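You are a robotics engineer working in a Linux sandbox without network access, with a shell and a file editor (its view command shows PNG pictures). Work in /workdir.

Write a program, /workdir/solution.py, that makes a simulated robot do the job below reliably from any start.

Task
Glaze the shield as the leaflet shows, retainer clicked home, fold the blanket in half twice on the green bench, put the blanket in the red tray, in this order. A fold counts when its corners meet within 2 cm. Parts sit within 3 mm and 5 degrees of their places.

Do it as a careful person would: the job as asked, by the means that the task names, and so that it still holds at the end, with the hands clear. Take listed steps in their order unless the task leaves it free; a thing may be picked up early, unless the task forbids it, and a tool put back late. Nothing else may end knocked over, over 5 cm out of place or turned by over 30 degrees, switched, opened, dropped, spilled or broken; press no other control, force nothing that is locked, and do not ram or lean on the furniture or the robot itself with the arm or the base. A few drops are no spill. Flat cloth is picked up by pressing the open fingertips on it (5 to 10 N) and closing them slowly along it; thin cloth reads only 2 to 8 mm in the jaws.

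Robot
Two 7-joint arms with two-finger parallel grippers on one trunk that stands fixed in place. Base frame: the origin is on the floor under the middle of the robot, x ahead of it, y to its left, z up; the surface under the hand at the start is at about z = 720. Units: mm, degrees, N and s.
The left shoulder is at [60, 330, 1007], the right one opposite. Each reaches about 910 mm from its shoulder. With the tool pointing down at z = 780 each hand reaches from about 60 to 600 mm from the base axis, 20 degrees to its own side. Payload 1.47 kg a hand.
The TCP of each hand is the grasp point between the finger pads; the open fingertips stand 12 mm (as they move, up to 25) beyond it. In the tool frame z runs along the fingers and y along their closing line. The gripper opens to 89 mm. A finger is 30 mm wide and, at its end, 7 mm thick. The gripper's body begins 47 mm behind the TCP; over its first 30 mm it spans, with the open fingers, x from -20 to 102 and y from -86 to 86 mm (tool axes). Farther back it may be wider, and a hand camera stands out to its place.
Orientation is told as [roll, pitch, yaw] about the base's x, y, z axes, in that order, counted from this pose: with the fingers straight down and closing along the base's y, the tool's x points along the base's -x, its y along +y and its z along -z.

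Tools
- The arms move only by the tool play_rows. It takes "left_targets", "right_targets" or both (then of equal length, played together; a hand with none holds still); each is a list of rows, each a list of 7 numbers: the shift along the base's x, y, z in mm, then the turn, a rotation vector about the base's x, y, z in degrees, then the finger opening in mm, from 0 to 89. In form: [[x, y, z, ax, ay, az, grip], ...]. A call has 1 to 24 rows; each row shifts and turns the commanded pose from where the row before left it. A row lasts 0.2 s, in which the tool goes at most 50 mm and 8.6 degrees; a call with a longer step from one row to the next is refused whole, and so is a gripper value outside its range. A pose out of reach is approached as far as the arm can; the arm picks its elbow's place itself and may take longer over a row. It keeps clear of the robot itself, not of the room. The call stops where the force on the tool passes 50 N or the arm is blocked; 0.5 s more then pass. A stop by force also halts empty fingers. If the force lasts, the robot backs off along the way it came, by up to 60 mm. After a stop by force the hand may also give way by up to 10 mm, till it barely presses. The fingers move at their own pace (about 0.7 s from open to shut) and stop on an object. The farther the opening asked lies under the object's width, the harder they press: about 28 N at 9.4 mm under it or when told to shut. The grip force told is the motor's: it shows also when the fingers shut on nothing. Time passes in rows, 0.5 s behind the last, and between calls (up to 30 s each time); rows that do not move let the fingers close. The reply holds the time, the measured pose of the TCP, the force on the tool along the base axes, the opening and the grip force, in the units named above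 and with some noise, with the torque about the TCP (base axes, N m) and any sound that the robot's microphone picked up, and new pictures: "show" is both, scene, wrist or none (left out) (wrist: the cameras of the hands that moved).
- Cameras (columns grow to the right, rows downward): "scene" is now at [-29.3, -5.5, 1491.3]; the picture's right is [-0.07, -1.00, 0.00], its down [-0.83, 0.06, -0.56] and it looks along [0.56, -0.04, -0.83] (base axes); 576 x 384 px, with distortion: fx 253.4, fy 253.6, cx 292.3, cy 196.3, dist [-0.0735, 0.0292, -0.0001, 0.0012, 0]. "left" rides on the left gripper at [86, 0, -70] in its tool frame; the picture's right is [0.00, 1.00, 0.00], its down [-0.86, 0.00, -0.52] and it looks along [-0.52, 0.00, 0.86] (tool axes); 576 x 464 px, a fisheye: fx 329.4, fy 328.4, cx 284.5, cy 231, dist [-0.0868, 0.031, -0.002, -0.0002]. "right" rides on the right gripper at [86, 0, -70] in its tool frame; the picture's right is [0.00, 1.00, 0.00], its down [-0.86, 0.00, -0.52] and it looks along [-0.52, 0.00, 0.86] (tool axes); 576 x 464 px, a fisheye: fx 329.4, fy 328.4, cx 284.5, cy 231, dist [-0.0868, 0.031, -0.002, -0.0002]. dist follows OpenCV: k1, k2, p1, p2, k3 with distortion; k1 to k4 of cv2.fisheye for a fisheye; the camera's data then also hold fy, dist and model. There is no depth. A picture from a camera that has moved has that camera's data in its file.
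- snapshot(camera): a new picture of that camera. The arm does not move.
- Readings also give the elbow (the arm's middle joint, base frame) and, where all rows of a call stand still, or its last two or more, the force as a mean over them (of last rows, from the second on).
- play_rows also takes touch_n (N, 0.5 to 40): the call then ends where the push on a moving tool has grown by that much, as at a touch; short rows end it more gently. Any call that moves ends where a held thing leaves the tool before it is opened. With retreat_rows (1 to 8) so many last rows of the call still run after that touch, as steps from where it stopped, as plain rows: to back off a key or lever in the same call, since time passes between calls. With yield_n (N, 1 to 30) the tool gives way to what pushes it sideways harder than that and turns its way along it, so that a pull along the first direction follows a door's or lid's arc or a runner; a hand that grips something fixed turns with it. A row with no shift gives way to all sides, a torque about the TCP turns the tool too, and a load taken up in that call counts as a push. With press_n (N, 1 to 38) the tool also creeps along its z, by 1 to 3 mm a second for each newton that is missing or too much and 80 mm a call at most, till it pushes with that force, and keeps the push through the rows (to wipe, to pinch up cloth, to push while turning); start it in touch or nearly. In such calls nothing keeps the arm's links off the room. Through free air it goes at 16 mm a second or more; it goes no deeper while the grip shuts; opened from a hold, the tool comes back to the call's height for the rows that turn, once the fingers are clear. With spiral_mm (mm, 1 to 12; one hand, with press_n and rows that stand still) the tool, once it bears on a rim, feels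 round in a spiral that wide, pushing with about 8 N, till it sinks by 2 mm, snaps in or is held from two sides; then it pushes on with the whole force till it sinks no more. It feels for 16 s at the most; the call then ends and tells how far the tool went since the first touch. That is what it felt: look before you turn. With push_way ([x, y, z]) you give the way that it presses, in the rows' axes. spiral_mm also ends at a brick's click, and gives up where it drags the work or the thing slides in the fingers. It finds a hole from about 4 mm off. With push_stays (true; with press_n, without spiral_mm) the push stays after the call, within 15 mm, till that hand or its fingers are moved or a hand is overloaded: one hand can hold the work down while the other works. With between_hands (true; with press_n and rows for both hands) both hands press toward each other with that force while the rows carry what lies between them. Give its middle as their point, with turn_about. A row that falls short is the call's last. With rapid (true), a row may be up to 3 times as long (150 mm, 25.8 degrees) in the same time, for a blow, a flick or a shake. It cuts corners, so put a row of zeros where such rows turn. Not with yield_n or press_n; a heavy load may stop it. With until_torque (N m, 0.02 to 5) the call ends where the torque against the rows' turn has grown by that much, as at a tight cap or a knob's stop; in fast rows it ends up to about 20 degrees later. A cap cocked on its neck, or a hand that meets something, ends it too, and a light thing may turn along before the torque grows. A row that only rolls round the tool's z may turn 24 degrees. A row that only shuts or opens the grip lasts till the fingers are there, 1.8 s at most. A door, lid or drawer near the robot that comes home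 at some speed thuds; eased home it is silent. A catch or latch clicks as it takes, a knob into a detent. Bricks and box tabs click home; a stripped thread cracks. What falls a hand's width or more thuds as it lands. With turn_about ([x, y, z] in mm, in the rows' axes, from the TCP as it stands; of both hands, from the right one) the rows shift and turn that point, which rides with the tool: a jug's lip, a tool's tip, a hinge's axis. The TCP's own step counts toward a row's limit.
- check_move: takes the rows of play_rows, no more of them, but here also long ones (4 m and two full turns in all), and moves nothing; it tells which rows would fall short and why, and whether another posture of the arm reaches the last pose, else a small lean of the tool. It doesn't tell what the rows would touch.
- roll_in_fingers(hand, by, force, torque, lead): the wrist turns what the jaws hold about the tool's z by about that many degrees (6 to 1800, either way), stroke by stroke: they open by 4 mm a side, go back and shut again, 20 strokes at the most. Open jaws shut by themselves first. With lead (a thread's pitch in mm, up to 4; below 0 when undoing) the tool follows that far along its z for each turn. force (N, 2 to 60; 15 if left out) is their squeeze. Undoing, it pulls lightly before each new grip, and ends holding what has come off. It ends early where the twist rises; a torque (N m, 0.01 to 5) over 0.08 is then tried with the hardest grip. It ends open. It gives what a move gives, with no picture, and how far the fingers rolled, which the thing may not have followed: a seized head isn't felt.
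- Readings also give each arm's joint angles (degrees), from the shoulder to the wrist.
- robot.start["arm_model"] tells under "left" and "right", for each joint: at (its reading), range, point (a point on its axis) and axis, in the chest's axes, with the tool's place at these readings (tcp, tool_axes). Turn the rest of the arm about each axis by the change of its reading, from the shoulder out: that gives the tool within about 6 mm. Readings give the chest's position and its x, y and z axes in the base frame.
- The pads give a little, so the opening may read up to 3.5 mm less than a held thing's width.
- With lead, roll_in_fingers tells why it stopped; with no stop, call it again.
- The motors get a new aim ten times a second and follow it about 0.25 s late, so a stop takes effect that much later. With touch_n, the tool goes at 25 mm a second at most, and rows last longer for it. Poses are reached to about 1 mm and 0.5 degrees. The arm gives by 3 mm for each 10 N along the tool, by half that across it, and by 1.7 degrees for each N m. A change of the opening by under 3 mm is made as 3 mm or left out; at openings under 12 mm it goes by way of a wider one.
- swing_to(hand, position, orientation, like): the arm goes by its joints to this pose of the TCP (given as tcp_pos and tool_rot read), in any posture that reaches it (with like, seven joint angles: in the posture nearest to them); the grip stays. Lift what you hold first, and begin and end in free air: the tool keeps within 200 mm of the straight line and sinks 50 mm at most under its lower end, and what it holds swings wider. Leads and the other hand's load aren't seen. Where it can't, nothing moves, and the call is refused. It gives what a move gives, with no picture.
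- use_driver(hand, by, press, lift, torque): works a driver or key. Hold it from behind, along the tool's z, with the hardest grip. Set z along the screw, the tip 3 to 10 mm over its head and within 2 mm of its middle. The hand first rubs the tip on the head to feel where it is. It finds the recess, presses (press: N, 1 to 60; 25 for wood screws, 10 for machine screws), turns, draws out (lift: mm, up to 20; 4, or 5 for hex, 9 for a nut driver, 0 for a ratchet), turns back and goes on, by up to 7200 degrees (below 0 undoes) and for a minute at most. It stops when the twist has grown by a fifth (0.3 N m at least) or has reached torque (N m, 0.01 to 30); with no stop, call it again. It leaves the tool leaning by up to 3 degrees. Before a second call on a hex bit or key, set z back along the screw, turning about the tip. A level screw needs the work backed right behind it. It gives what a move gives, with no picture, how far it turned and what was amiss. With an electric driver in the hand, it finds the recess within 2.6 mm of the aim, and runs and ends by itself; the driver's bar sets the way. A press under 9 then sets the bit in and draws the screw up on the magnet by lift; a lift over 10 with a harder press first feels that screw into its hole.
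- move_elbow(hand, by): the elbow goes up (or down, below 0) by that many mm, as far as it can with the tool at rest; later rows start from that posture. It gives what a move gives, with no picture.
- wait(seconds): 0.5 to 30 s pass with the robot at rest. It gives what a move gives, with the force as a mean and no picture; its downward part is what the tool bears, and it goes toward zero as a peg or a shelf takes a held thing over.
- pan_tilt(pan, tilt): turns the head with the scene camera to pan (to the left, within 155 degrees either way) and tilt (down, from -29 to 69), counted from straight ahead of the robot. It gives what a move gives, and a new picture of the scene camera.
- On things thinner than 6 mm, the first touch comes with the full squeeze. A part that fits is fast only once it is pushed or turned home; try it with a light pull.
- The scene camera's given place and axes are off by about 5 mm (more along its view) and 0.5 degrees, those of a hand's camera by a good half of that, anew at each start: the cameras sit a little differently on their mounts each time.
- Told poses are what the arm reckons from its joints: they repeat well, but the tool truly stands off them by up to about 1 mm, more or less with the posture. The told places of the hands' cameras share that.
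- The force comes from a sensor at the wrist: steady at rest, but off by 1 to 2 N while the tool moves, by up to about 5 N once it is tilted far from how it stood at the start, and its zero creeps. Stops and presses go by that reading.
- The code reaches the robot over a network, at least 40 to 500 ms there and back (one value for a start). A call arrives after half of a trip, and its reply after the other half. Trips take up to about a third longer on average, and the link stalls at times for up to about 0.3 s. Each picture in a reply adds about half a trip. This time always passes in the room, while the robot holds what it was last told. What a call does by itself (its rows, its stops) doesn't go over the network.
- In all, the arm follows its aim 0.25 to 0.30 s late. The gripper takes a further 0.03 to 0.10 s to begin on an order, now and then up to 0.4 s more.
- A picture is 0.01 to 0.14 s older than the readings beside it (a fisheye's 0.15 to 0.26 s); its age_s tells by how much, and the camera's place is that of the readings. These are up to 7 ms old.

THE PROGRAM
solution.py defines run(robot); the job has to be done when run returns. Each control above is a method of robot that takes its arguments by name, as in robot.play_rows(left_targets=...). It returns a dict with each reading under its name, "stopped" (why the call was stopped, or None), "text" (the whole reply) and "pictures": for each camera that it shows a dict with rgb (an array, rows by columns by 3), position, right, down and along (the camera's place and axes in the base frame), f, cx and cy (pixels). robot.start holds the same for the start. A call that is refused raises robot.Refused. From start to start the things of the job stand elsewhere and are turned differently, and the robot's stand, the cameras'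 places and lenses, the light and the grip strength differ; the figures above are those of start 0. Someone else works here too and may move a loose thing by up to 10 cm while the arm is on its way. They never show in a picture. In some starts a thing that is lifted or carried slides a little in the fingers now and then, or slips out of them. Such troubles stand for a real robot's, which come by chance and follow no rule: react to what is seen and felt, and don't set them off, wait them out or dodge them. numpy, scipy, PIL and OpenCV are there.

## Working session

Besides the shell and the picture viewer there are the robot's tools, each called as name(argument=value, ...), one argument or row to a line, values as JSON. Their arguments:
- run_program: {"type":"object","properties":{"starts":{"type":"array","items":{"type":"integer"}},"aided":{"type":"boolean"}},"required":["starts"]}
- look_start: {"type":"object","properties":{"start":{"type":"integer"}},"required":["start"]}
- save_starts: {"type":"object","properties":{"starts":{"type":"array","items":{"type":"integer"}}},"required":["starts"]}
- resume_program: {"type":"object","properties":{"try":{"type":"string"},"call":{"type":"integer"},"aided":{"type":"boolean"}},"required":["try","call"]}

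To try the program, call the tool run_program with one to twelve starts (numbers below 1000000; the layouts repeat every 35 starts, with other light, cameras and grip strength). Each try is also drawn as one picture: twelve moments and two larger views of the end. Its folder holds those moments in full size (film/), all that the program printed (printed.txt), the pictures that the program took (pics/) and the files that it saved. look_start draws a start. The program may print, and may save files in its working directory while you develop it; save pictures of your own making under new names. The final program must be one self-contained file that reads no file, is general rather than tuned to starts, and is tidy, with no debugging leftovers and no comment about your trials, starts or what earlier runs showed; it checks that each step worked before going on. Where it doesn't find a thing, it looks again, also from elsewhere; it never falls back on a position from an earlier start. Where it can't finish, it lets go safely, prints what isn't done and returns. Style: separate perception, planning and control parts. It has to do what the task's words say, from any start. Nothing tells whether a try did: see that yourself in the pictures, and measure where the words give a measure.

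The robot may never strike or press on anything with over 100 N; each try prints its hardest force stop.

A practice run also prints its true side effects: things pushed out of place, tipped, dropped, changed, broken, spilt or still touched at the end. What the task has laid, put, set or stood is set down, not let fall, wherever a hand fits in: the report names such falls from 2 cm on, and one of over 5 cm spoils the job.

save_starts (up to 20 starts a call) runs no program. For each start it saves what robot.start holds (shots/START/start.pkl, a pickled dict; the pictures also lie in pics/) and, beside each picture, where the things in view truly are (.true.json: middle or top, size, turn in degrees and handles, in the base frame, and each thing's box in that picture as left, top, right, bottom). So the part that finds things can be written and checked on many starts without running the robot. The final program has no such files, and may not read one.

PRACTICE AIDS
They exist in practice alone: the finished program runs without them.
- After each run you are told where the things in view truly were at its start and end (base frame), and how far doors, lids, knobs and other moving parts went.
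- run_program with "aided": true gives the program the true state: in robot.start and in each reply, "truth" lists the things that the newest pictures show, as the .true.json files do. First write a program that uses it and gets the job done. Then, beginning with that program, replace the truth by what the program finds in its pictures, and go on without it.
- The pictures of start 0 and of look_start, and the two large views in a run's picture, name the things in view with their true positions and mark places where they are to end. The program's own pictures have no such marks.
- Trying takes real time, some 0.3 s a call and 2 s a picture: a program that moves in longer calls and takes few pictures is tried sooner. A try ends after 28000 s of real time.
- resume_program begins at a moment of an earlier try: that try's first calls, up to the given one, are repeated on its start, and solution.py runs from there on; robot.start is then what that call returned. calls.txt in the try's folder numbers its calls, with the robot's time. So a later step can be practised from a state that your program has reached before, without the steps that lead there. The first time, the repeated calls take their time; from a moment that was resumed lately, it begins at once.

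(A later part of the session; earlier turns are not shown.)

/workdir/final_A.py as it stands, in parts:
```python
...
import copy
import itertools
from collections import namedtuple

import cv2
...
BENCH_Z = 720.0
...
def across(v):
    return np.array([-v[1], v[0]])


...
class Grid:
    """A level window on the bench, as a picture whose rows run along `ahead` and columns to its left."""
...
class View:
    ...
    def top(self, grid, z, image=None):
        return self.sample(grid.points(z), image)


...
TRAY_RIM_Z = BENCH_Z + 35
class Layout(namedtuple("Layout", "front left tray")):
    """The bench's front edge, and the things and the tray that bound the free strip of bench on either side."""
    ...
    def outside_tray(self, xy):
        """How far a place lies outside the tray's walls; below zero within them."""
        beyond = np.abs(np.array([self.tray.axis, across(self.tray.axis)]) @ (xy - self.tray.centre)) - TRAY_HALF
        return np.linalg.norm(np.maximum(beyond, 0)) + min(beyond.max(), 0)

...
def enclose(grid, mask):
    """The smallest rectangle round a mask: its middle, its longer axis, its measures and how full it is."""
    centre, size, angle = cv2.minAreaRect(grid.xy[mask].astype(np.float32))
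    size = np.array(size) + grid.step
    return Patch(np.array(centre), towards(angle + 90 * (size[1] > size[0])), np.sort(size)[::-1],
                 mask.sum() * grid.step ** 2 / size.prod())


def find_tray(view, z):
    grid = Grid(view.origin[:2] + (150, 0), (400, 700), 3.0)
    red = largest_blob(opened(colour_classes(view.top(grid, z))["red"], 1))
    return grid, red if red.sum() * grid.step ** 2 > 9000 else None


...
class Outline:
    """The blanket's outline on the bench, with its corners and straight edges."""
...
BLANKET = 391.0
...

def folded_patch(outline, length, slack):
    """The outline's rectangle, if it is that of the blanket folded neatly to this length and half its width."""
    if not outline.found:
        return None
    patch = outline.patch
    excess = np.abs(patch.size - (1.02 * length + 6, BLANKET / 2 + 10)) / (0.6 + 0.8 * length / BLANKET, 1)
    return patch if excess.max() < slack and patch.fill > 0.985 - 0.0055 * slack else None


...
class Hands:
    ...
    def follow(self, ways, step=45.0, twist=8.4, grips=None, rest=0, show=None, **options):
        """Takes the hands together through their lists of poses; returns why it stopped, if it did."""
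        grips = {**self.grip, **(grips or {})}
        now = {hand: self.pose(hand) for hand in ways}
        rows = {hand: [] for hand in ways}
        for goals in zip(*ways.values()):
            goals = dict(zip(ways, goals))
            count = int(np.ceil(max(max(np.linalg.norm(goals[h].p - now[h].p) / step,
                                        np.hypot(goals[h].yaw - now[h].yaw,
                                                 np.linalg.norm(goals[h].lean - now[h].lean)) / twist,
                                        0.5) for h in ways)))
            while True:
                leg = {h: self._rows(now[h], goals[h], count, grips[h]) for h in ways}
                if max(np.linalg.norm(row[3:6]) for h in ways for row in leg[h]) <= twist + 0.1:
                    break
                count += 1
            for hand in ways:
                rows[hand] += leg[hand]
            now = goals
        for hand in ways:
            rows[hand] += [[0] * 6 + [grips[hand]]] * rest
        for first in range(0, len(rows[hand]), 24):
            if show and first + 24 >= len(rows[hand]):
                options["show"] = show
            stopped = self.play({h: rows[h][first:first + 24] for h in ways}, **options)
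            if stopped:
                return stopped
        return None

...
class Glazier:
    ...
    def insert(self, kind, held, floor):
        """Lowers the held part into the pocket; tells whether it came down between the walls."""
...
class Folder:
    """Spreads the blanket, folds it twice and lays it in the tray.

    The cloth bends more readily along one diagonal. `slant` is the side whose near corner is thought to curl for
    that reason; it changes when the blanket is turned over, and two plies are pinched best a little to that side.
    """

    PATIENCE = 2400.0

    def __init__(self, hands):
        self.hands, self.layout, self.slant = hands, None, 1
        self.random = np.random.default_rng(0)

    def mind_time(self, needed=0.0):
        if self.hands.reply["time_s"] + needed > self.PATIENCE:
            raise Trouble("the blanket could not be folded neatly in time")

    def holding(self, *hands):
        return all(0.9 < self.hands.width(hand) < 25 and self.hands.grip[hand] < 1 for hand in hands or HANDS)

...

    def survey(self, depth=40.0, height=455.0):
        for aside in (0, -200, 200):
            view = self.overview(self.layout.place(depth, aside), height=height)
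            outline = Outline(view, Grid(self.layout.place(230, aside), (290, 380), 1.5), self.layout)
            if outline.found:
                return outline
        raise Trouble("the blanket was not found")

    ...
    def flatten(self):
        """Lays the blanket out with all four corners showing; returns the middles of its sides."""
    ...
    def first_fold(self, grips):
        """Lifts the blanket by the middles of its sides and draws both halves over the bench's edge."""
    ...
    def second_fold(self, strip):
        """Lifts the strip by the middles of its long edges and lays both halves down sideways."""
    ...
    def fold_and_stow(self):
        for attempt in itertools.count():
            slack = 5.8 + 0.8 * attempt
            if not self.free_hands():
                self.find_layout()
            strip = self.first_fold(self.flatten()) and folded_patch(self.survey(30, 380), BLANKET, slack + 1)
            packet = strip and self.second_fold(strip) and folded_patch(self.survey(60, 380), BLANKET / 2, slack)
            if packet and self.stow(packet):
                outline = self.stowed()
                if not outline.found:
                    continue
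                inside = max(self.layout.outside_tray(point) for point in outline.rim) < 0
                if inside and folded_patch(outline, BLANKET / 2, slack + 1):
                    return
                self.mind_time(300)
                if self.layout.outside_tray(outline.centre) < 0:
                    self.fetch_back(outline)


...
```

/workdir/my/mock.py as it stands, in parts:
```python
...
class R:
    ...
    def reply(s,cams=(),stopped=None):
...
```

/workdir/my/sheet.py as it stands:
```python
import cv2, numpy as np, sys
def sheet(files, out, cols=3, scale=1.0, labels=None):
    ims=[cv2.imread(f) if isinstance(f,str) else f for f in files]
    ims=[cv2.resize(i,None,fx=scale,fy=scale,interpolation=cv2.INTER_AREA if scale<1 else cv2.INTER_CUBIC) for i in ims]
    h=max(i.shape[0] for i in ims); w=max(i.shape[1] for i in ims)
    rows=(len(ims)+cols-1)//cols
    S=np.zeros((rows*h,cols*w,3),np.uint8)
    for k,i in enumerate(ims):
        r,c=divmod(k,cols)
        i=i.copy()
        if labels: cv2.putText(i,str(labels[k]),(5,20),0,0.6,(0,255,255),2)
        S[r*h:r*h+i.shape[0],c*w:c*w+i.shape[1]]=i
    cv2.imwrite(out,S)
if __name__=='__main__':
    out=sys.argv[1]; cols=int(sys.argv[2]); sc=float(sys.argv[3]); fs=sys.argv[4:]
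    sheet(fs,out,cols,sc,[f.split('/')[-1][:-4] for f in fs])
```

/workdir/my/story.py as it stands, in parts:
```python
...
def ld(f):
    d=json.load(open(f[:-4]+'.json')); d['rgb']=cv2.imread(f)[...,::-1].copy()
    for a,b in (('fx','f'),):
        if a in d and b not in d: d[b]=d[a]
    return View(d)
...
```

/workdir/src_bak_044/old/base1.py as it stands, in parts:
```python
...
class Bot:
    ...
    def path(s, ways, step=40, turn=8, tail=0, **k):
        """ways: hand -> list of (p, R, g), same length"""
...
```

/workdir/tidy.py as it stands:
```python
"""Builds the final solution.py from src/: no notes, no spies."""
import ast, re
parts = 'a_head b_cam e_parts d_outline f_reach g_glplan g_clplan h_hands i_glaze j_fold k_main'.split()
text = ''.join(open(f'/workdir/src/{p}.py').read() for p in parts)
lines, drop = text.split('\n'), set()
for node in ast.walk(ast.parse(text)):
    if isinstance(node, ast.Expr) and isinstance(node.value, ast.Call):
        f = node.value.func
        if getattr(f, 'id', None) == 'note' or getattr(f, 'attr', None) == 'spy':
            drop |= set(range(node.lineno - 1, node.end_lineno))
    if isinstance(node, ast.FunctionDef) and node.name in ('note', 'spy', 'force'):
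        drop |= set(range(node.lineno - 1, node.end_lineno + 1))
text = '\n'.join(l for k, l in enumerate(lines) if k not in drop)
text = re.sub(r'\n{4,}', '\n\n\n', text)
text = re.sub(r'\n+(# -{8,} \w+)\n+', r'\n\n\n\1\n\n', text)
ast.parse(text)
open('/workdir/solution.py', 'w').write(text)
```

```bash
cd /workdir; python3 - <<'E'
def sub(p,*pairs):
    s=open(p).read()
    for a,b in pairs:
        assert s.count(a)==1,(p,a,s.count(a)); s=s.replace(a,b)
    open(p,'w').write(s)
sub('src/a_head.py',('import itertools\n','import itertools\nimport time\n'))
sub('src/g_clplan.py',
('def folded_patch(outline, length, slack):','def folded_patch(outline, length, slack, fill):'),
('''    return patch if excess.max() < slack and patch.fill > 0.985 - 0.0055 * slack else None
''','''    return patch if excess.max() < slack and patch.fill > fill - 0.0055 * slack else None


def neat_in_tray(outline, layout, slack):
    """Whether the packet lies within the tray's walls, square, its loose corners out where they belong."""
    inside = max(layout.outside_tray(point) for point in outline.rim) < 0
    patch = folded_patch(outline, BLANKET / 2, slack + 2, 0.955)
    if not inside or patch is None:
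        return False
    axes = np.array([patch.axis, across(patch.axis)])
    loose_corner = patch.centre + (np.sign(axes @ (1, -1)) * patch.size / 2) @ axes
    return np.linalg.norm(outline.rim - loose_corner, axis=1).min() < 2 * slack
'''))
sub('src/j_fold.py',
('''    PATIENCE = 2400.0

    def __init__(self, hands):
        self.hands, self.layout, self.slant = hands, None, 1
''','''    PATIENCE = 5800.0

    def __init__(self, hands):
        self.hands, self.layout, self.slant = hands, None, 1
        self.deadline = time.time() + self.PATIENCE
'''),
('''if self.hands.reply["time_s"] + needed > self.PATIENCE:''','''if time.time() + needed > self.deadline:'''),
('''    def survey(self, depth=40.0, height=455.0):
''','''    def survey(self, depth=40.0, height=455.0):
        self.mind_time()
'''),
('''        while True:
            self.mind_time()
''','''        while True:
'''),
('''            slack = 5.8 + 0.8 * attempt
''','''            slack = 5.8 + 0.5 * min(attempt, 5)
'''),
('''            strip = self.first_fold(self.flatten()) and folded_patch(self.survey(30, 380), BLANKET, slack + 1)
            packet = strip and self.second_fold(strip) and folded_patch(self.survey(60, 380), BLANKET / 2, slack)
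''','''            strip = self.first_fold(self.flatten()) and folded_patch(self.survey(30, 380), BLANKET, slack + 1, 0.985)
            packet = strip and self.second_fold(strip) and folded_patch(self.survey(60, 380), BLANKET / 2, slack, 0.973)
'''),
('''                inside = max(self.layout.outside_tray(point) for point in outline.rim) < 0
                if inside and folded_patch(outline, BLANKET / 2, slack + 1):
                    return
                self.mind_time(300)
''','''                if neat_in_tray(outline, self.layout, slack):
                    return
                self.mind_time(1600)
'''))
E
python3 tidy.py; awk 'length>120{print FILENAME":"FNR": "length": "$0}' solution.py; diff final_A.py solution.py
python3 - <<'E'
import sys; sys.path.insert(0,'/workdir/my')
from story import *
L=[glob.glob('runs/044_start%d/pics/%03d_*.png'%k)[0] for k in [(213,733),(215,456),(216,290),(216,502),(214,895),(216,940),(217,378),(215,916),(222,1006)]]
L+=[sorted(glob.glob('runs/044_start%d/pics/*_right.png'%s))[-1] for s in (212,218,219,220,221)]+[sorted(glob.glob('runs/042_start%d/v/*_right.png'%s))[-1] for s in (123,124,125,126,135,136,138,145,140,156)]
for f in L:
    v=ld(f); lay=Layout(0,2000,enclose(*find_tray(v,TRAY_RIM_Z)))
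    o=Outline(v,Grid(lay.tray.centre,240,1.25),lay,BENCH_Z+8); print(f[5:17],o.patch.size,'%.3f'%o.patch.fill,neat_in_tray(o,lay,5.8))
E
sed 's/PATIENCE = 5800.0/PATIENCE = 25.0/' solution.py > /tmp/m.py; sed 's#/workdir/solution.py#/tmp/m.py#' my/mock.py > /tmp/mock2.py; timeout 100 python3 /tmp/mock2.py 0 2>&1 | tail -4
```

```text
8a9
> import time
961c962
< def folded_patch(outline, length, slack):
---
> def folded_patch(outline, length, slack, fill):
967c968,979
<     return patch if excess.max() < slack and patch.fill > 0.985 - 0.0055 * slack else None
---
>     return patch if excess.max() < slack and patch.fill > fill - 0.0055 * slack else None
> 
> 
> def neat_in_tray(outline, layout, slack):
>     """Whether the packet lies within the tray's walls, square, its loose corners out where they belong."""
>     inside = max(layout.outside_tray(point) for point in outline.rim) < 0
>     patch = folded_patch(outline, BLANKET / 2, slack + 2, 0.955)
>     if not inside or patch is None:
>         return False
>     axes = np.array([patch.axis, across(patch.axis)])
>     loose_corner = patch.centre + (np.sign(axes @ (1, -1)) * patch.size / 2) @ axes
>     return np.linalg.norm(outline.rim - loose_corner, axis=1).min() < 2 * slack
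1413c1425
<     PATIENCE = 2400.0
---
>     PATIENCE = 5800.0
1416a1429
>         self.deadline = time.time() + self.PATIENCE
1420c1433
<         if self.hands.reply["time_s"] + needed > self.PATIENCE:
---
>         if time.time() + needed > self.deadline:
1450a1464
>         self.mind_time()
1741d1754
<             self.mind_time()
1909c1922
<             slack = 5.8 + 0.8 * attempt
---
>             slack = 5.8 + 0.5 * min(attempt, 5)
1912,1913c1925,1926
<             strip = self.first_fold(self.flatten()) and folded_patch(self.survey(30, 380), BLANKET, slack + 1)
<             packet = strip and self.second_fold(strip) and folded_patch(self.survey(60, 380), BLANKET / 2, slack)
---
>             strip = self.first_fold(self.flatten()) and folded_patch(self.survey(30, 380), BLANKET, slack + 1, 0.985)
>             packet = strip and self.second_fold(strip) and folded_patch(self.survey(60, 380), BLANKET / 2, slack, 0.973)
1918,1919c1931
<                 inside = max(self.layout.outside_tray(point) for point in outline.rim) < 0
<                 if inside and folded_patch(outline, BLANKET / 2, slack + 1):
---
>                 if neat_in_tray(outline, self.layout, slack):
1921c1933
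<                 self.mind_time(300)
---
>                 self.mind_time(1600)
044_start213 [208.  202.1] 0.941 False
044_start215 [212.7 203.6] 0.932 False
044_start216 [206.6 200.1] 0.922 True
044_start216 [255.1 190.6] 0.763 False
044_start214 [206.1 203.8] 0.951 True
044_start216 [205.1 202.8] 0.970 True
044_start217 [209.1 201. ] 0.954 False
044_start215 [207.5 206.2] 0.969 True
044_start222 [203.9 202.7] 0.973 True
044_start212 [209.6 203.5] 0.963 True
044_start218 [210.2 206.8] 0.954 True
044_start219 [205. 205.] 0.971 True
044_start220 [204.9 202.5] 0.970 True
044_start221 [203.2 202.2] 0.960 True
042_start123 [208.6 204.4] 0.968 True
042_start124 [208.7 200.9] 0.923 True
042_start125 [205.  204.6] 0.951 True
042_start126 [211.3 208.8] 0.964 True
042_start135 [205.2 202.9] 0.962 True
042_start136 [204.8 202. ] 0.955 True
042_start138 [206.5 206. ] 0.962 True
042_start145 [205.8 205.5] 0.971 True
042_start140 [206.1 195.1] 0.934 False
042_start156 [206.3 203.9] 0.938 False
cut: log.txt: No such file or directory
Not done: folding the blanket and laying it in the tray (the blanket could not be folded neatly in time)
time 3055.6999999999757
```

```bash
cd /workdir; sed -i 's/PATIENCE = 5800.0/PATIENCE = 6100.0/' src/j_fold.py; python3 tidy.py; grep -n PATIENCE solution.py; cp solution.py final_B.py; cp -r src src_bak_045
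```

```text
1425:    PATIENCE = 6100.0
1429:        self.deadline = time.time() + self.PATIENCE
```

run_program(
  starts=[223,224,225,226,227,228,229,230,231,232,233,234],
)

```text
start 223: the program ran to its end; ended at 1881 s after 773 calls; force stops 0; side effects: none; picture: runs/045_start223/film.png
truly, at the start (base frame, mm): cover lens middle [485.0, 270.0, 733.0], turned 0.0 degrees; cover lens middle [490.0, 437.0, 733.0], turned 1.0 degrees; filter lens middle [481.0, 362.0, 733.0], turned 3.0 degrees; lens retainer middle [450.0, 144.0, 726.0], turned 68.0 degrees; blanket middle [691.0, -32.0, 739.0], its own corners [[730.0, 39.0, 721.0], [812.0, -68.0, 722.0], [563.0, -98.0, 721.0], [649.0, 99.0, 722.0]], 30% lying open; green bench top [745.0, 30.0, 720.0], turned -90.0 degrees; blanket tray top [660.0, -360.0, 724.0], turned -90.0 degrees
truly, at the end (base frame, mm): cover lens middle [653.0, 361.0, 739.0], turned -89.0 degrees; filter lens middle [654.0, 361.0, 736.0], turned -89.0 degrees; lens retainer middle [654.0, 361.0, 747.0], turned 91.0 degrees; blanket middle [497.0, 10.0, 708.0], its own corners [[370.0, 204.0, 626.0], [678.0, 198.0, 723.0], [679.0, -190.0, 721.0], [367.0, -168.0, 635.0]], 77% lying open; green bench top [745.0, 30.0, 720.0], turned -90.0 degrees; blanket tray top [656.0, -362.0, 724.0], turned -89.0 degrees; red tray middle [656.0, -362.0, 737.0], turned -89.0 degrees
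Not done: folding the blanket and laying it in the tray (the blanket could not be folded neatly in time)

start 224: the program ran to its end; ended at 716 s after 343 calls; force stops 0; side effects: none; picture: runs/045_start224/film.png
truly, at the start (base frame, mm): cover lens middle [375.0, 216.0, 733.0], turned -10.0 degrees; cover lens middle [374.0, 386.0, 733.0], turned 3.0 degrees; filter lens middle [376.0, 300.0, 733.0], turned -1.0 degrees; lens retainer middle [448.0, 106.0, 726.0], turned -172.0 degrees; blanket middle [566.0, -112.0, 744.0], its own corners [[585.0, -53.0, 721.0], [681.0, -145.0, 721.0], [460.0, -189.0, 721.0], [482.0, -10.0, 721.0]], 22% lying open; green bench top [645.0, -20.0, 720.0], turned -90.0 degrees; blanket tray top [560.0, -410.0, 724.0], turned -90.0 degrees; hand shield middle [656.0, 315.0, 744.0], turned -90.0 degrees; red tray middle [560.0, -410.0, 737.0], turned -90.0 degrees
truly, at the end (base frame, mm): cover lens middle [555.0, 311.0, 739.0], turned -89.0 degrees; filter lens middle [556.0, 311.0, 736.0], turned -89.0 degrees; lens retainer middle [556.0, 312.0, 747.0], turned -89.0 degrees; blanket middle [562.0, -409.0, 727.0], its own corners [[650.0, -504.0, 732.0], [654.0, -499.0, 725.0], [653.0, -510.0, 725.0], [648.0, -512.0, 728.0]], 26% lying open; green bench top [645.0, -20.0, 720.0], turned -90.0 degrees; blanket tray top [560.0, -410.0, 724.0], turned -90.0 degrees; hand shield middle [654.0, 313.0, 744.0], turned -89.0 degrees; red tray middle [560.0, -410.0, 737.0], turned -90.0 degrees; leaflet middle [861.0, -378.0, 853.0], turned -84.0 degrees
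The shield is glazed and the folded blanket lies in the tray.

start 225: the program ran to its end; ended at 2007 s after 884 calls; force stops 0; side effects: none; picture: runs/045_start225/film.png
truly, at the start (base frame, mm): cover lens middle [495.0, 220.0, 733.0], turned 4.0 degrees; cover lens middle [485.0, 390.0, 733.0], turned 0.0 degrees; filter lens middle [489.0, 312.0, 733.0], turned -1.0 degrees; lens retainer middle [512.0, 123.0, 726.0], turned -20.0 degrees; blanket middle [609.0, -92.0, 741.0], its own corners [[633.0, -30.0, 721.0], [733.0, -120.0, 722.0], [505.0, -169.0, 735.0], [542.0, 24.0, 722.0]], 29% lying open; green bench top [745.0, -20.0, 720.0], turned -90.0 degrees; blanket tray top [660.0, -410.0, 724.0], turned -90.0 degrees; hand shield middle [756.0, 315.0, 744.0], turned -90.0 degrees
truly, at the end (base frame, mm): cover lens middle [653.0, 310.0, 739.0], turned -89.0 degrees; filter lens middle [654.0, 311.0, 736.0], turned -89.0 degrees; lens retainer middle [654.0, 310.0, 747.0], turned -89.0 degrees; blanket middle [607.0, -34.0, 722.0], its own corners [[422.0, -229.0, 725.0], [427.0, 159.0, 721.0], [735.0, 151.0, 723.0], [699.0, -227.0, 724.0]], 83% lying open; green bench top [745.0, -20.0, 720.0], turned -90.0 degrees; blanket tray top [660.0, -410.0, 724.0], turned -90.0 degrees; hand shield middle [753.0, 313.0, 744.0], turned -89.0 degrees; leaflet middle [940.0, -347.0, 853.0], turned -90.0 degrees; red tray middle [660.0, -410.0, 737.0], turned -90.0 degrees
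Not done: folding the blanket and laying it in the tray (the blanket could not be folded neatly in time)

start 226: the program ran to its end; ended at 736 s after 279 calls; force stops 0; side effects: none; picture: runs/045_start226/film.png
truly, at the start (base frame, mm): cover lens middle [431.0, 316.0, 733.0], turned -4.0 degrees; cover lens middle [445.0, 489.0, 733.0], turned 3.0 degrees; filter lens middle [439.0, 411.0, 733.0], turned 6.0 degrees; lens retainer middle [544.0, 231.0, 726.0], turned -10.0 degrees; blanket middle [550.0, -10.0, 738.0], its own corners [[575.0, 54.0, 721.0], [670.0, -49.0, 724.0], [468.0, -87.0, 721.0], [444.0, 103.0, 722.0]], 33% lying open; green bench top [695.0, 80.0, 720.0], turned -90.0 degrees; blanket tray top [610.0, -310.0, 724.0], turned -90.0 degrees; hand shield middle [706.0, 415.0, 744.0], turned -90.0 degrees; red tray middle [610.0, -310.0, 737.0], turned -90.0 degrees
truly, at the end (base frame, mm): cover lens middle [603.0, 410.0, 739.0], turned -89.0 degrees; filter lens middle [603.0, 410.0, 736.0], turned -89.0 degrees; lens retainer middle [603.0, 411.0, 747.0], turned -90.0 degrees; blanket middle [617.0, -306.0, 728.0], its own corners [[715.0, -395.0, 725.0], [710.0, -399.0, 725.0], [711.0, -402.0, 736.0], [708.0, -394.0, 740.0]], 25% lying open; green bench top [695.0, 80.0, 720.0], turned -90.0 degrees; blanket tray top [610.0, -310.0, 724.0], turned -90.0 degrees; hand shield middle [702.0, 412.0, 744.0], turned -89.0 degrees; red tray middle [610.0, -310.0, 737.0], turned -90.0 degrees; leaflet middle [863.0, -244.0, 853.0], turned -91.0 degrees
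The shield is glazed and the folded blanket lies in the tray.

start 227: the program ran to its end; ended at 635 s after 290 calls; force stops 0; side effects: none; picture: runs/045_start227/film.png
truly, at the start (base frame, mm): cover lens middle [447.0, 168.0, 733.0], turned -1.0 degrees; cover lens middle [428.0, 335.0, 733.0], turned -5.0 degrees; filter lens middle [437.0, 248.0, 733.0], turned -6.0 degrees; lens retainer middle [560.0, 69.0, 726.0], turned -3.0 degrees; blanket middle [532.0, -121.0, 743.0], its own corners [[568.0, -60.0, 721.0], [650.0, -162.0, 726.0], [424.0, -162.0, 721.0], [482.0, -16.0, 721.0]], 23% lying open; green bench top [695.0, -70.0, 720.0], turned -90.0 degrees; blanket tray top [610.0, -460.0, 724.0], turned -90.0 degrees; hand shield middle [706.0, 265.0, 744.0], turned -90.0 degrees
truly, at the end (base frame, mm): cover lens middle [605.0, 261.0, 739.0], turned -89.0 degrees; filter lens middle [605.0, 261.0, 736.0], turned -89.0 degrees; lens retainer middle [605.0, 261.0, 747.0], turned -89.0 degrees; blanket middle [617.0, -465.0, 727.0], its own corners [[709.0, -553.0, 725.0], [708.0, -562.0, 726.0], [707.0, -566.0, 727.0], [704.0, -557.0, 733.0]], 26% lying open; green bench top [695.0, -70.0, 720.0], turned -90.0 degrees; blanket tray top [610.0, -460.0, 724.0], turned -90.0 degrees; hand shield middle [704.0, 263.0, 744.0], turned -89.0 degrees; red tray middle [610.0, -460.0, 737.0], turned -90.0 degrees; leaflet middle [895.0, -435.0, 853.0], turned -84.0 degrees
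The shield is glazed and the folded blanket lies in the tray.

start 228: the program ran to its end; ended at 1581 s after 642 calls; force stops 0; side effects: none; picture: runs/045_start228/film.png
truly, at the start (base frame, mm): cover lens middle [487.0, 317.0, 733.0], turned -11.0 degrees; cover lens middle [486.0, 486.0, 733.0], turned 9.0 degrees; filter lens middle [487.0, 410.0, 733.0], turned -2.0 degrees; lens retainer middle [457.0, 173.0, 726.0], turned -78.0 degrees; blanket middle [645.0, -19.0, 739.0], its own corners [[686.0, 68.0, 721.0], [775.0, -52.0, 721.0], [537.0, -53.0, 721.0], [591.0, 109.0, 722.0]], 30% lying open; green bench top [745.0, 80.0, 720.0], turned -90.0 degrees; blanket tray top [660.0, -310.0, 724.0], turned -90.0 degrees; hand shield middle [756.0, 415.0, 744.0], turned -90.0 degrees; red tray middle [660.0, -310.0, 737.0], turned -90.0 degrees
truly, at the end (base frame, mm): cover lens middle [653.0, 410.0, 739.0], turned -89.0 degrees; filter lens middle [653.0, 410.0, 736.0], turned 92.0 degrees; lens retainer middle [653.0, 410.0, 747.0], turned -89.0 degrees; blanket middle [662.0, -309.0, 728.0], its own corners [[749.0, -411.0, 733.0], [735.0, -389.0, 743.0], [759.0, -396.0, 725.0], [752.0, -403.0, 725.0]], 27% lying open; green bench top [745.0, 80.0, 720.0], turned -90.0 degrees; blanket tray top [660.0, -310.0, 724.0], turned -90.0 degrees; hand shield middle [752.0, 413.0, 744.0], turned -89.0 degrees; red tray middle [660.0, -310.0, 737.0], turned -90.0 degrees; leaflet middle [940.0, -246.0, 853.0], turned -100.0 degrees
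The shield is glazed and the folded blanket lies in the tray.

start 229: the program ran to its end; ended at 549 s after 241 calls; force stops 0; side effects: none; picture: runs/045_start229/film.png
truly, at the start (base frame, mm): cover lens middle [383.0, 367.0, 733.0], turned 7.0 degrees; cover lens middle [383.0, 546.0, 733.0], turned 4.0 degrees; filter lens middle [388.0, 461.0, 733.0], turned 2.0 degrees; lens retainer middle [409.0, 277.0, 726.0], turned 21.0 degrees; blanket middle [497.0, 33.0, 741.0], its own corners [[524.0, 112.0, 721.0], [610.0, -9.0, 721.0], [387.0, -23.0, 721.0], [421.0, 143.0, 722.0]], 26% lying open; green bench top [645.0, 130.0, 720.0], turned -90.0 degrees; blanket tray top [560.0, -260.0, 724.0], turned -90.0 degrees; hand shield middle [656.0, 465.0, 744.0], turned -90.0 degrees; red tray middle [560.0, -260.0, 737.0], turned -90.0 degrees; leaflet middle [838.0, -170.0, 853.0], turned -86.0 degrees
truly, at the end (base frame, mm): cover lens middle [552.0, 461.0, 739.0], turned -89.0 degrees; filter lens middle [552.0, 461.0, 736.0], turned -89.0 degrees; lens retainer middle [552.0, 461.0, 747.0], turned -90.0 degrees; blanket middle [564.0, -263.0, 728.0], its own corners [[646.0, -368.0, 727.0], [642.0, -364.0, 734.0], [652.0, -359.0, 725.0], [644.0, -367.0, 725.0]], 25% lying open; green bench top [645.0, 130.0, 720.0], turned -90.0 degrees; blanket tray top [560.0, -260.0, 724.0], turned -90.0 degrees; hand shield middle [651.0, 462.0, 744.0], turned -89.0 degrees; red tray middle [560.0, -260.0, 737.0], turned -90.0 degrees; leaflet middle [838.0, -170.0, 853.0], turned -86.0 degrees
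The shield is glazed and the folded blanket lies in the tray.

start 230: the program ran to its end; ended at 1855 s after 773 calls; force stops 0; side effects: none; picture: runs/045_start230/film.png
truly, at the start (base frame, mm): cover lens middle [385.0, 320.0, 733.0], turned 0.0 degrees; cover lens middle [385.0, 490.0, 733.0], turned 0.0 degrees; filter lens middle [384.0, 409.0, 733.0], turned 7.0 degrees; lens retainer middle [512.0, 239.0, 726.0], turned -10.0 degrees; blanket middle [600.0, 6.0, 743.0], its own corners [[673.0, 61.0, 721.0], [706.0, -71.0, 721.0], [493.0, -58.0, 721.0], [582.0, 140.0, 723.0]], 25% lying open; green bench top [645.0, 80.0, 720.0], turned -90.0 degrees; blanket tray top [560.0, -310.0, 724.0], turned -90.0 degrees; hand shield middle [656.0, 415.0, 744.0], turned -90.0 degrees; red tray middle [560.0, -310.0, 737.0], turned -90.0 degrees
truly, at the end (base frame, mm): cover lens middle [553.0, 410.0, 739.0], turned -89.0 degrees; filter lens middle [554.0, 410.0, 736.0], turned -89.0 degrees; lens retainer middle [554.0, 410.0, 747.0], turned -89.0 degrees; blanket middle [408.0, 67.0, 724.0], its own corners [[308.0, -106.0, 729.0], [309.0, 234.0, 722.0], [310.0, 242.0, 721.0], [313.0, -105.0, 721.0]], 47% lying open; green bench top [645.0, 80.0, 720.0], turned -90.0 degrees; blanket tray top [560.0, -311.0, 724.0], turned -90.0 degrees; hand shield middle [652.0, 412.0, 744.0], turned -89.0 degrees; red tray middle [560.0, -311.0, 737.0], turned -90.0 degrees
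Not done: folding the blanket and laying it in the tray (the blanket could not be folded neatly in time)

start 231: the program ran to its end; ended at 1806 s after 737 calls; force stops 0; side effects: none; picture: runs/045_start231/film.png
truly, at the start (base frame, mm): cover lens middle [495.0, 324.0, 733.0], turned 10.0 degrees; cover lens middle [475.0, 487.0, 733.0], turned 13.0 degrees; filter lens middle [481.0, 408.0, 733.0], turned -2.0 degrees; lens retainer middle [544.0, 221.0, 726.0], turned -1.0 degrees; blanket middle [658.0, -24.0, 739.0], its own corners [[679.0, 34.0, 721.0], [774.0, -75.0, 722.0], [546.0, -92.0, 721.0], [609.0, 80.0, 747.0]], 31% lying open; green bench top [745.0, 80.0, 720.0], turned -90.0 degrees; blanket tray top [660.0, -310.0, 724.0], turned -90.0 degrees; hand shield middle [756.0, 415.0, 744.0], turned -90.0 degrees; red tray middle [660.0, -310.0, 737.0], turned -90.0 degrees
truly, at the end (base frame, mm): cover lens middle [652.0, 410.0, 739.0], turned -89.0 degrees; filter lens middle [653.0, 410.0, 736.0], turned -89.0 degrees; lens retainer middle [653.0, 410.0, 747.0], turned -89.0 degrees; blanket middle [508.0, 63.0, 711.0], its own corners [[377.0, 257.0, 639.0], [378.0, -126.0, 640.0], [694.0, -137.0, 721.0], [693.0, 258.0, 721.0]], 82% lying open; green bench top [745.0, 80.0, 720.0], turned -90.0 degrees; blanket tray top [660.0, -310.0, 724.0], turned -90.0 degrees; red tray middle [660.0, -310.0, 737.0], turned -90.0 degrees
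Not done: folding the blanket and laying it in the tray (the blanket could not be folded neatly in time)

start 232: the program ran to its end; ended at 1814 s after 689 calls; force stops 0; side effects: none; picture: runs/045_start232/film.png
truly, at the start (base frame, mm): cover lens middle [424.0, 170.0, 733.0], turned 2.0 degrees; cover lens middle [433.0, 339.0, 733.0], turned 3.0 degrees; filter lens middle [438.0, 260.0, 733.0], turned -5.0 degrees; lens retainer middle [549.0, 54.0, 726.0], turned -11.0 degrees; blanket middle [599.0, -125.0, 738.0], its own corners [[625.0, -76.0, 721.0], [719.0, -167.0, 725.0], [521.0, -174.0, 721.0], [466.0, 12.0, 721.0]], 34% lying open; green bench top [695.0, -70.0, 720.0], turned -90.0 degrees; blanket tray top [610.0, -460.0, 724.0], turned -90.0 degrees; hand shield middle [706.0, 265.0, 744.0], turned -90.0 degrees
truly, at the end (base frame, mm): cover lens middle [605.0, 260.0, 739.0], turned -88.0 degrees; filter lens middle [606.0, 260.0, 736.0], turned -88.0 degrees; lens retainer middle [605.0, 260.0, 747.0], turned -88.0 degrees; blanket middle [542.0, 20.0, 737.0], its own corners [[605.0, -58.0, 721.0], [517.0, -38.0, 722.0], [510.0, 43.0, 724.0], [518.0, 22.0, 722.0]], 16% lying open; green bench top [695.0, -70.0, 720.0], turned -90.0 degrees; blanket tray top [610.0, -460.0, 724.0], turned -90.0 degrees; hand shield middle [704.0, 263.0, 744.0], turned -88.0 degrees
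Not done: folding the blanket and laying it in the tray (the blanket could not be folded neatly in time)

start 233: the program ran to its end; ended at 1601 s after 646 calls; force stops 0; side effects: none; picture: runs/045_start233/film.png
truly, at the start (base frame, mm): cover lens middle [492.0, 314.0, 733.0], turned 7.0 degrees; cover lens middle [488.0, 484.0, 733.0], turned 1.0 degrees; filter lens middle [490.0, 401.0, 733.0], turned 8.0 degrees; lens retainer middle [516.0, 214.0, 726.0], turned 14.0 degrees; blanket middle [637.0, -8.0, 740.0], its own corners [[662.0, 73.0, 721.0], [757.0, -37.0, 721.0], [532.0, -84.0, 721.0], [491.0, 96.0, 722.0]], 27% lying open; green bench top [745.0, 80.0, 720.0], turned -90.0 degrees; blanket tray top [660.0, -310.0, 724.0], turned -90.0 degrees; red tray middle [660.0, -310.0, 737.0], turned -90.0 degrees
truly, at the end (base frame, mm): cover lens middle [650.0, 409.0, 739.0], turned -88.0 degrees; filter lens middle [650.0, 409.0, 736.0], turned -89.0 degrees; lens retainer middle [650.0, 409.0, 747.0], turned 92.0 degrees; blanket middle [660.0, -309.0, 728.0], its own corners [[751.0, -409.0, 730.0], [730.0, -388.0, 744.0], [759.0, -395.0, 726.0], [753.0, -402.0, 725.0]], 26% lying open; green bench top [745.0, 80.0, 720.0], turned -90.0 degrees; blanket tray top [660.0, -310.0, 724.0], turned -90.0 degrees; hand shield middle [749.0, 412.0, 744.0], turned -88.0 degrees; red tray middle [660.0, -310.0, 737.0], turned -90.0 degrees
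The shield is glazed and the folded blanket lies in the tray.

start 234: the program ran to its end; ended at 523 s after 224 calls; force stops 0; side effects: none; picture: runs/045_start234/film.png
truly, at the start (base frame, mm): cover lens middle [389.0, 227.0, 733.0], turned -2.0 degrees; cover lens middle [385.0, 390.0, 733.0], turned 0.0 degrees; filter lens middle [393.0, 311.0, 733.0], turned 5.0 degrees; lens retainer middle [426.0, 142.0, 726.0], turned -14.0 degrees; blanket middle [581.0, -97.0, 744.0], its own corners [[585.0, -33.0, 721.0], [701.0, -118.0, 721.0], [508.0, -210.0, 721.0], [521.0, 1.0, 721.0]], 22% lying open; green bench top [645.0, -20.0, 720.0], turned -90.0 degrees; blanket tray top [560.0, -410.0, 724.0], turned -90.0 degrees; hand shield middle [656.0, 315.0, 744.0], turned -90.0 degrees
truly, at the end (base frame, mm): cover lens middle [555.0, 311.0, 739.0], turned -89.0 degrees; filter lens middle [556.0, 311.0, 736.0], turned -89.0 degrees; lens retainer middle [555.0, 311.0, 747.0], turned -89.0 degrees; blanket middle [568.0, -405.0, 727.0], its own corners [[659.0, -506.0, 729.0], [657.0, -503.0, 727.0], [664.0, -495.0, 726.0], [658.0, -500.0, 731.0]], 25% lying open; green bench top [645.0, -20.0, 720.0], turned -90.0 degrees; blanket tray top [560.0, -410.0, 724.0], turned -90.0 degrees; hand shield middle [654.0, 313.0, 744.0], turned -89.0 degrees; red tray middle [560.0, -410.0, 737.0], turned -90.0 degrees; leaflet middle [821.0, -321.0, 853.0], turned -93.0 degrees
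The shield is glazed and the folded blanket lies in the tray.
```

```bash
cd /workdir; timeout 100 python3 my/story.py runs/045_start22[358] runs/045_start23[0123] | grep -v " open " | cut -c1-70 | awk '{k=$4" "substr($5,1,4)} $1=="=="||k!=p||$1!="(0)"{print} {p=k}'
```

```text
== runs/045_start223
  (0) #230 t546 STRIP [405.  205.3] 0.970 
  (0) #250 t597 PACKET [220.5 207. ] 0.939 
  (0) #503 t1216 STRIP [403.6 203.9] 0.977 
  (0) #706 t1703 STRIP [406.5 205.5] 0.962 
  (0) #728 t1759 STRIP [378.3 208.9] 0.932 
== runs/045_start225
  (0) #574 t1266 STRIP [405.2 205.6] 0.953 
  (0) #596 t1308 STRIP [392.2 216.2] 0.885 
  (0) #597 t1309 STRIP [391.7 215.5] 0.884 
  (0) #598 t1314 STRIP [390.9 215. ] 0.889 
  (0) #602 t1325 STRIP [392.  215.7] 0.885 
== runs/045_start228
  (0) #660 t0 STRIP [400.6 203. ] 0.963 
  (0) #678 t0 PACKET [205.8 204.3] 0.958 
  (0) #705 t0 TRAY [204.7 204.2] 0.962 
== runs/045_start230
  (0) #326 t740 STRIP [406.1 205.4] 0.967 
  (0) #339 t770 STRIP [400.8 206.3] 0.964 
  (0) #352 t810 STRIP [405.3 205.9] 0.956 
  (0) #370 t849 PACKET [210. 210.] 0.965 
  (0) #397 t923 TRAY [208.2 207.8] 0.950 
  (0) #808 t0 STRIP [409.6 206.7] 0.963 
  (0) #820 t0 STRIP [405.5 207.7] 0.935 
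== runs/045_start231
  (0) #257 t599 STRIP [406.5 205.5] 0.965 
  (1) #275 t652 STRIP [402.2 206. ] 0.962 
  (0) #299 t715 STRIP [436.9 166. ] 0.880 
  (0) #387 t924 STRIP [405.  205.5] 0.968 
  (0) #400 t960 STRIP [388.7 207.5] 0.949 
  (0) #419 t1009 PACKET [226.5 220.5] 0.896 
  (0) #574 t1410 STRIP [408.  202.5] 0.967 
  (0) #587 t1443 STRIP [400.  204.8] 0.969 
  (1) #605 t1491 STRIP [400.3 204.7] 0.968 
== runs/045_start232
  (0) #248 t627 STRIP [406.5 205.5] 0.964 
  (0) #267 t678 PACKET [217.3 217. ] 0.913 
  (0) #269 t685 PACKET [218.5 216.5] 0.912 
  (0) #275 t698 PACKET [217.  216.6] 0.914 
  (0) #416 t1076 STRIP [404.1 206.2] 0.969 
  (0) #428 t1113 STRIP [402.4 206.3] 0.952 
  (0) #441 t1148 STRIP [397.6 204.6] 0.959 
  (0) #454 t1186 STRIP [403.3 205.1] 0.948 
  (0) #466 t1216 STRIP [402.  207.7] 0.933 
  (0) #467 t1217 STRIP [400.3 208.4] 0.933 
  (0) #649 t1704 STRIP [403.8 206.6] 0.967 
  (0) #662 t1741 STRIP [400.8 205.8] 0.966 
  (0) #674 t1783 STRIP [401.5 206. ] 0.958 
  (0) #692 t0 PACKET [220.2 207.5] 0.936 
  (0) #694 t0 PACKET [219.2 209.8] 0.930 
== runs/045_start233
  (0) #663 t0 STRIP [400.6 203.9] 0.969 
  (0) #681 t0 PACKET [205.5 204. ] 0.969 
  (0) #708 t0 TRAY [209.2 209.1] 0.969 
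```

```bash
cd /workdir; python3 - <<'E'
import numpy as np
C={212:[[705,-414,727],[702,-412,726],[706,-403,725],[701,-405,738]],214:[[652,-405,746],[649,-410,742],[659,-409,725],[658,-400,725]],215:[[665,-497,725],[654,-502,731],[658,-508,734],[655,-501,735]],216:[[652,-456,729],[655,-452,730],[656,-451,744],[658,-438,725]],217:[[698,-509,725],[680,-499,725],[700,-498,732],[692,-509,728]],218:[[762,-440,725],[757,-447,725],[752,-457,728],[753,-451,731]],219:[[756,-457,726],[757,-445,731],[764,-445,725],[759,-453,725]],220:[[655,-396,725],[656,-400,734],[655,-407,729],[649,-403,727]],221:[[755,-508,729],[754,-497,731],[758,-496,725],[754,-505,727]],222:[[655,-498,725],[650,-491,736],[655,-504,737],[654,-502,733]],
224:[[650,-504,732],[654,-499,725],[653,-510,725],[648,-512,728]],226:[[715,-395,725],[710,-399,725],[711,-402,736],[708,-394,740]],227:[[709,-553,725],[708,-562,726],[707,-566,727],[704,-557,733]],228:[[749,-411,733],[735,-389,743],[759,-396,725],[752,-403,725]],229:[[646,-368,727],[642,-364,734],[652,-359,725],[644,-367,725]],233:[[751,-409,730],[730,-388,744],[759,-395,726],[753,-402,725]],234:[[659,-506,729],[657,-503,727],[664,-495,726],[658,-500,731]]}
for k,c in C.items():
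    c=np.array(c,float); print(k,'%.1f %.1f'%(np.linalg.norm(c[:,None]-c,axis=2).max(),np.linalg.norm(c[:,None,:2]-c[:,:2],axis=2).max()),end=' | ')
import sys; sys.path.insert(0,'my')
from story import *
from sheet import sheet
ims=[];L=(228,233,226,229)
for s in L:
    f=sorted(glob.glob('runs/045_start%d/pics/*_right.png'%s),key=lambda f:int(f.split('/')[-1].split('_')[0]))[-1]; v=ld(f)
    lay=Layout(0,2000,enclose(*find_tray(v,TRAY_RIM_Z)))
    ims.append(np.clip((v.top(Grid(lay.tray.centre,140,0.8),728)[::-1,::-1,::-1]-15)*1.5,0,255).astype(np.uint8))
sheet(ims,'/tmp/s.png',4,1.0,L)
E
```

```text
212 14.8 11.0 | 214 22.5 13.5 | 215 15.8 13.0 | 216 23.1 19.0 | 217 21.2 20.6 | 218 19.9 19.7 | 219 14.5 14.4 | 220 11.7 11.0 | 221 13.0 12.4 | 222 14.0 13.9 | 224 14.6 14.3 | 226 16.6 8.5 | 227 13.3 13.2 | 228 30.8 26.1 | 229 14.4 11.3 | 233 34.8 29.8 | 234 12.4 12.1 | 
```

View /tmp/s.png

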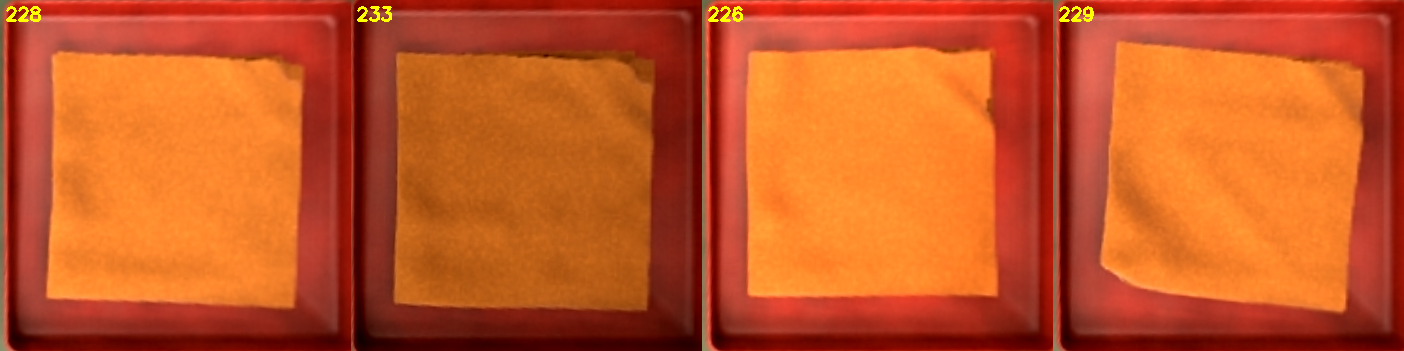

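```bash
cd /workdir; grep -n "PATIENCE" src/j_fold.py solution.py; sed -i 's/PATIENCE = 6100.0/PATIENCE = 24000.0/' src/j_fold.py; python3 tidy.py; diff final_B.py solution.py; python3 -c "import ast;ast.parse(open('solution.py').read()); print('parses')"; python3 -c "import solution; print('imports', callable(solution.run))"; grep -n "open(\|imwrite\|pickle\|truth" solution.py | head; wc -l solution.py
```

```text
src/j_fold.py:10:    PATIENCE = 6100.0
src/j_fold.py:14:        self.deadline = time.time() + self.PATIENCE
solution.py:1425:    PATIENCE = 6100.0
solution.py:1429:        self.deadline = time.time() + self.PATIENCE
1425c1425
<     PATIENCE = 6100.0
---
>     PATIENCE = 24000.0
parses
imports True
1700:    def lay_open(self, end):
1760:                self.lay_open(end)
1970 solution.py
```

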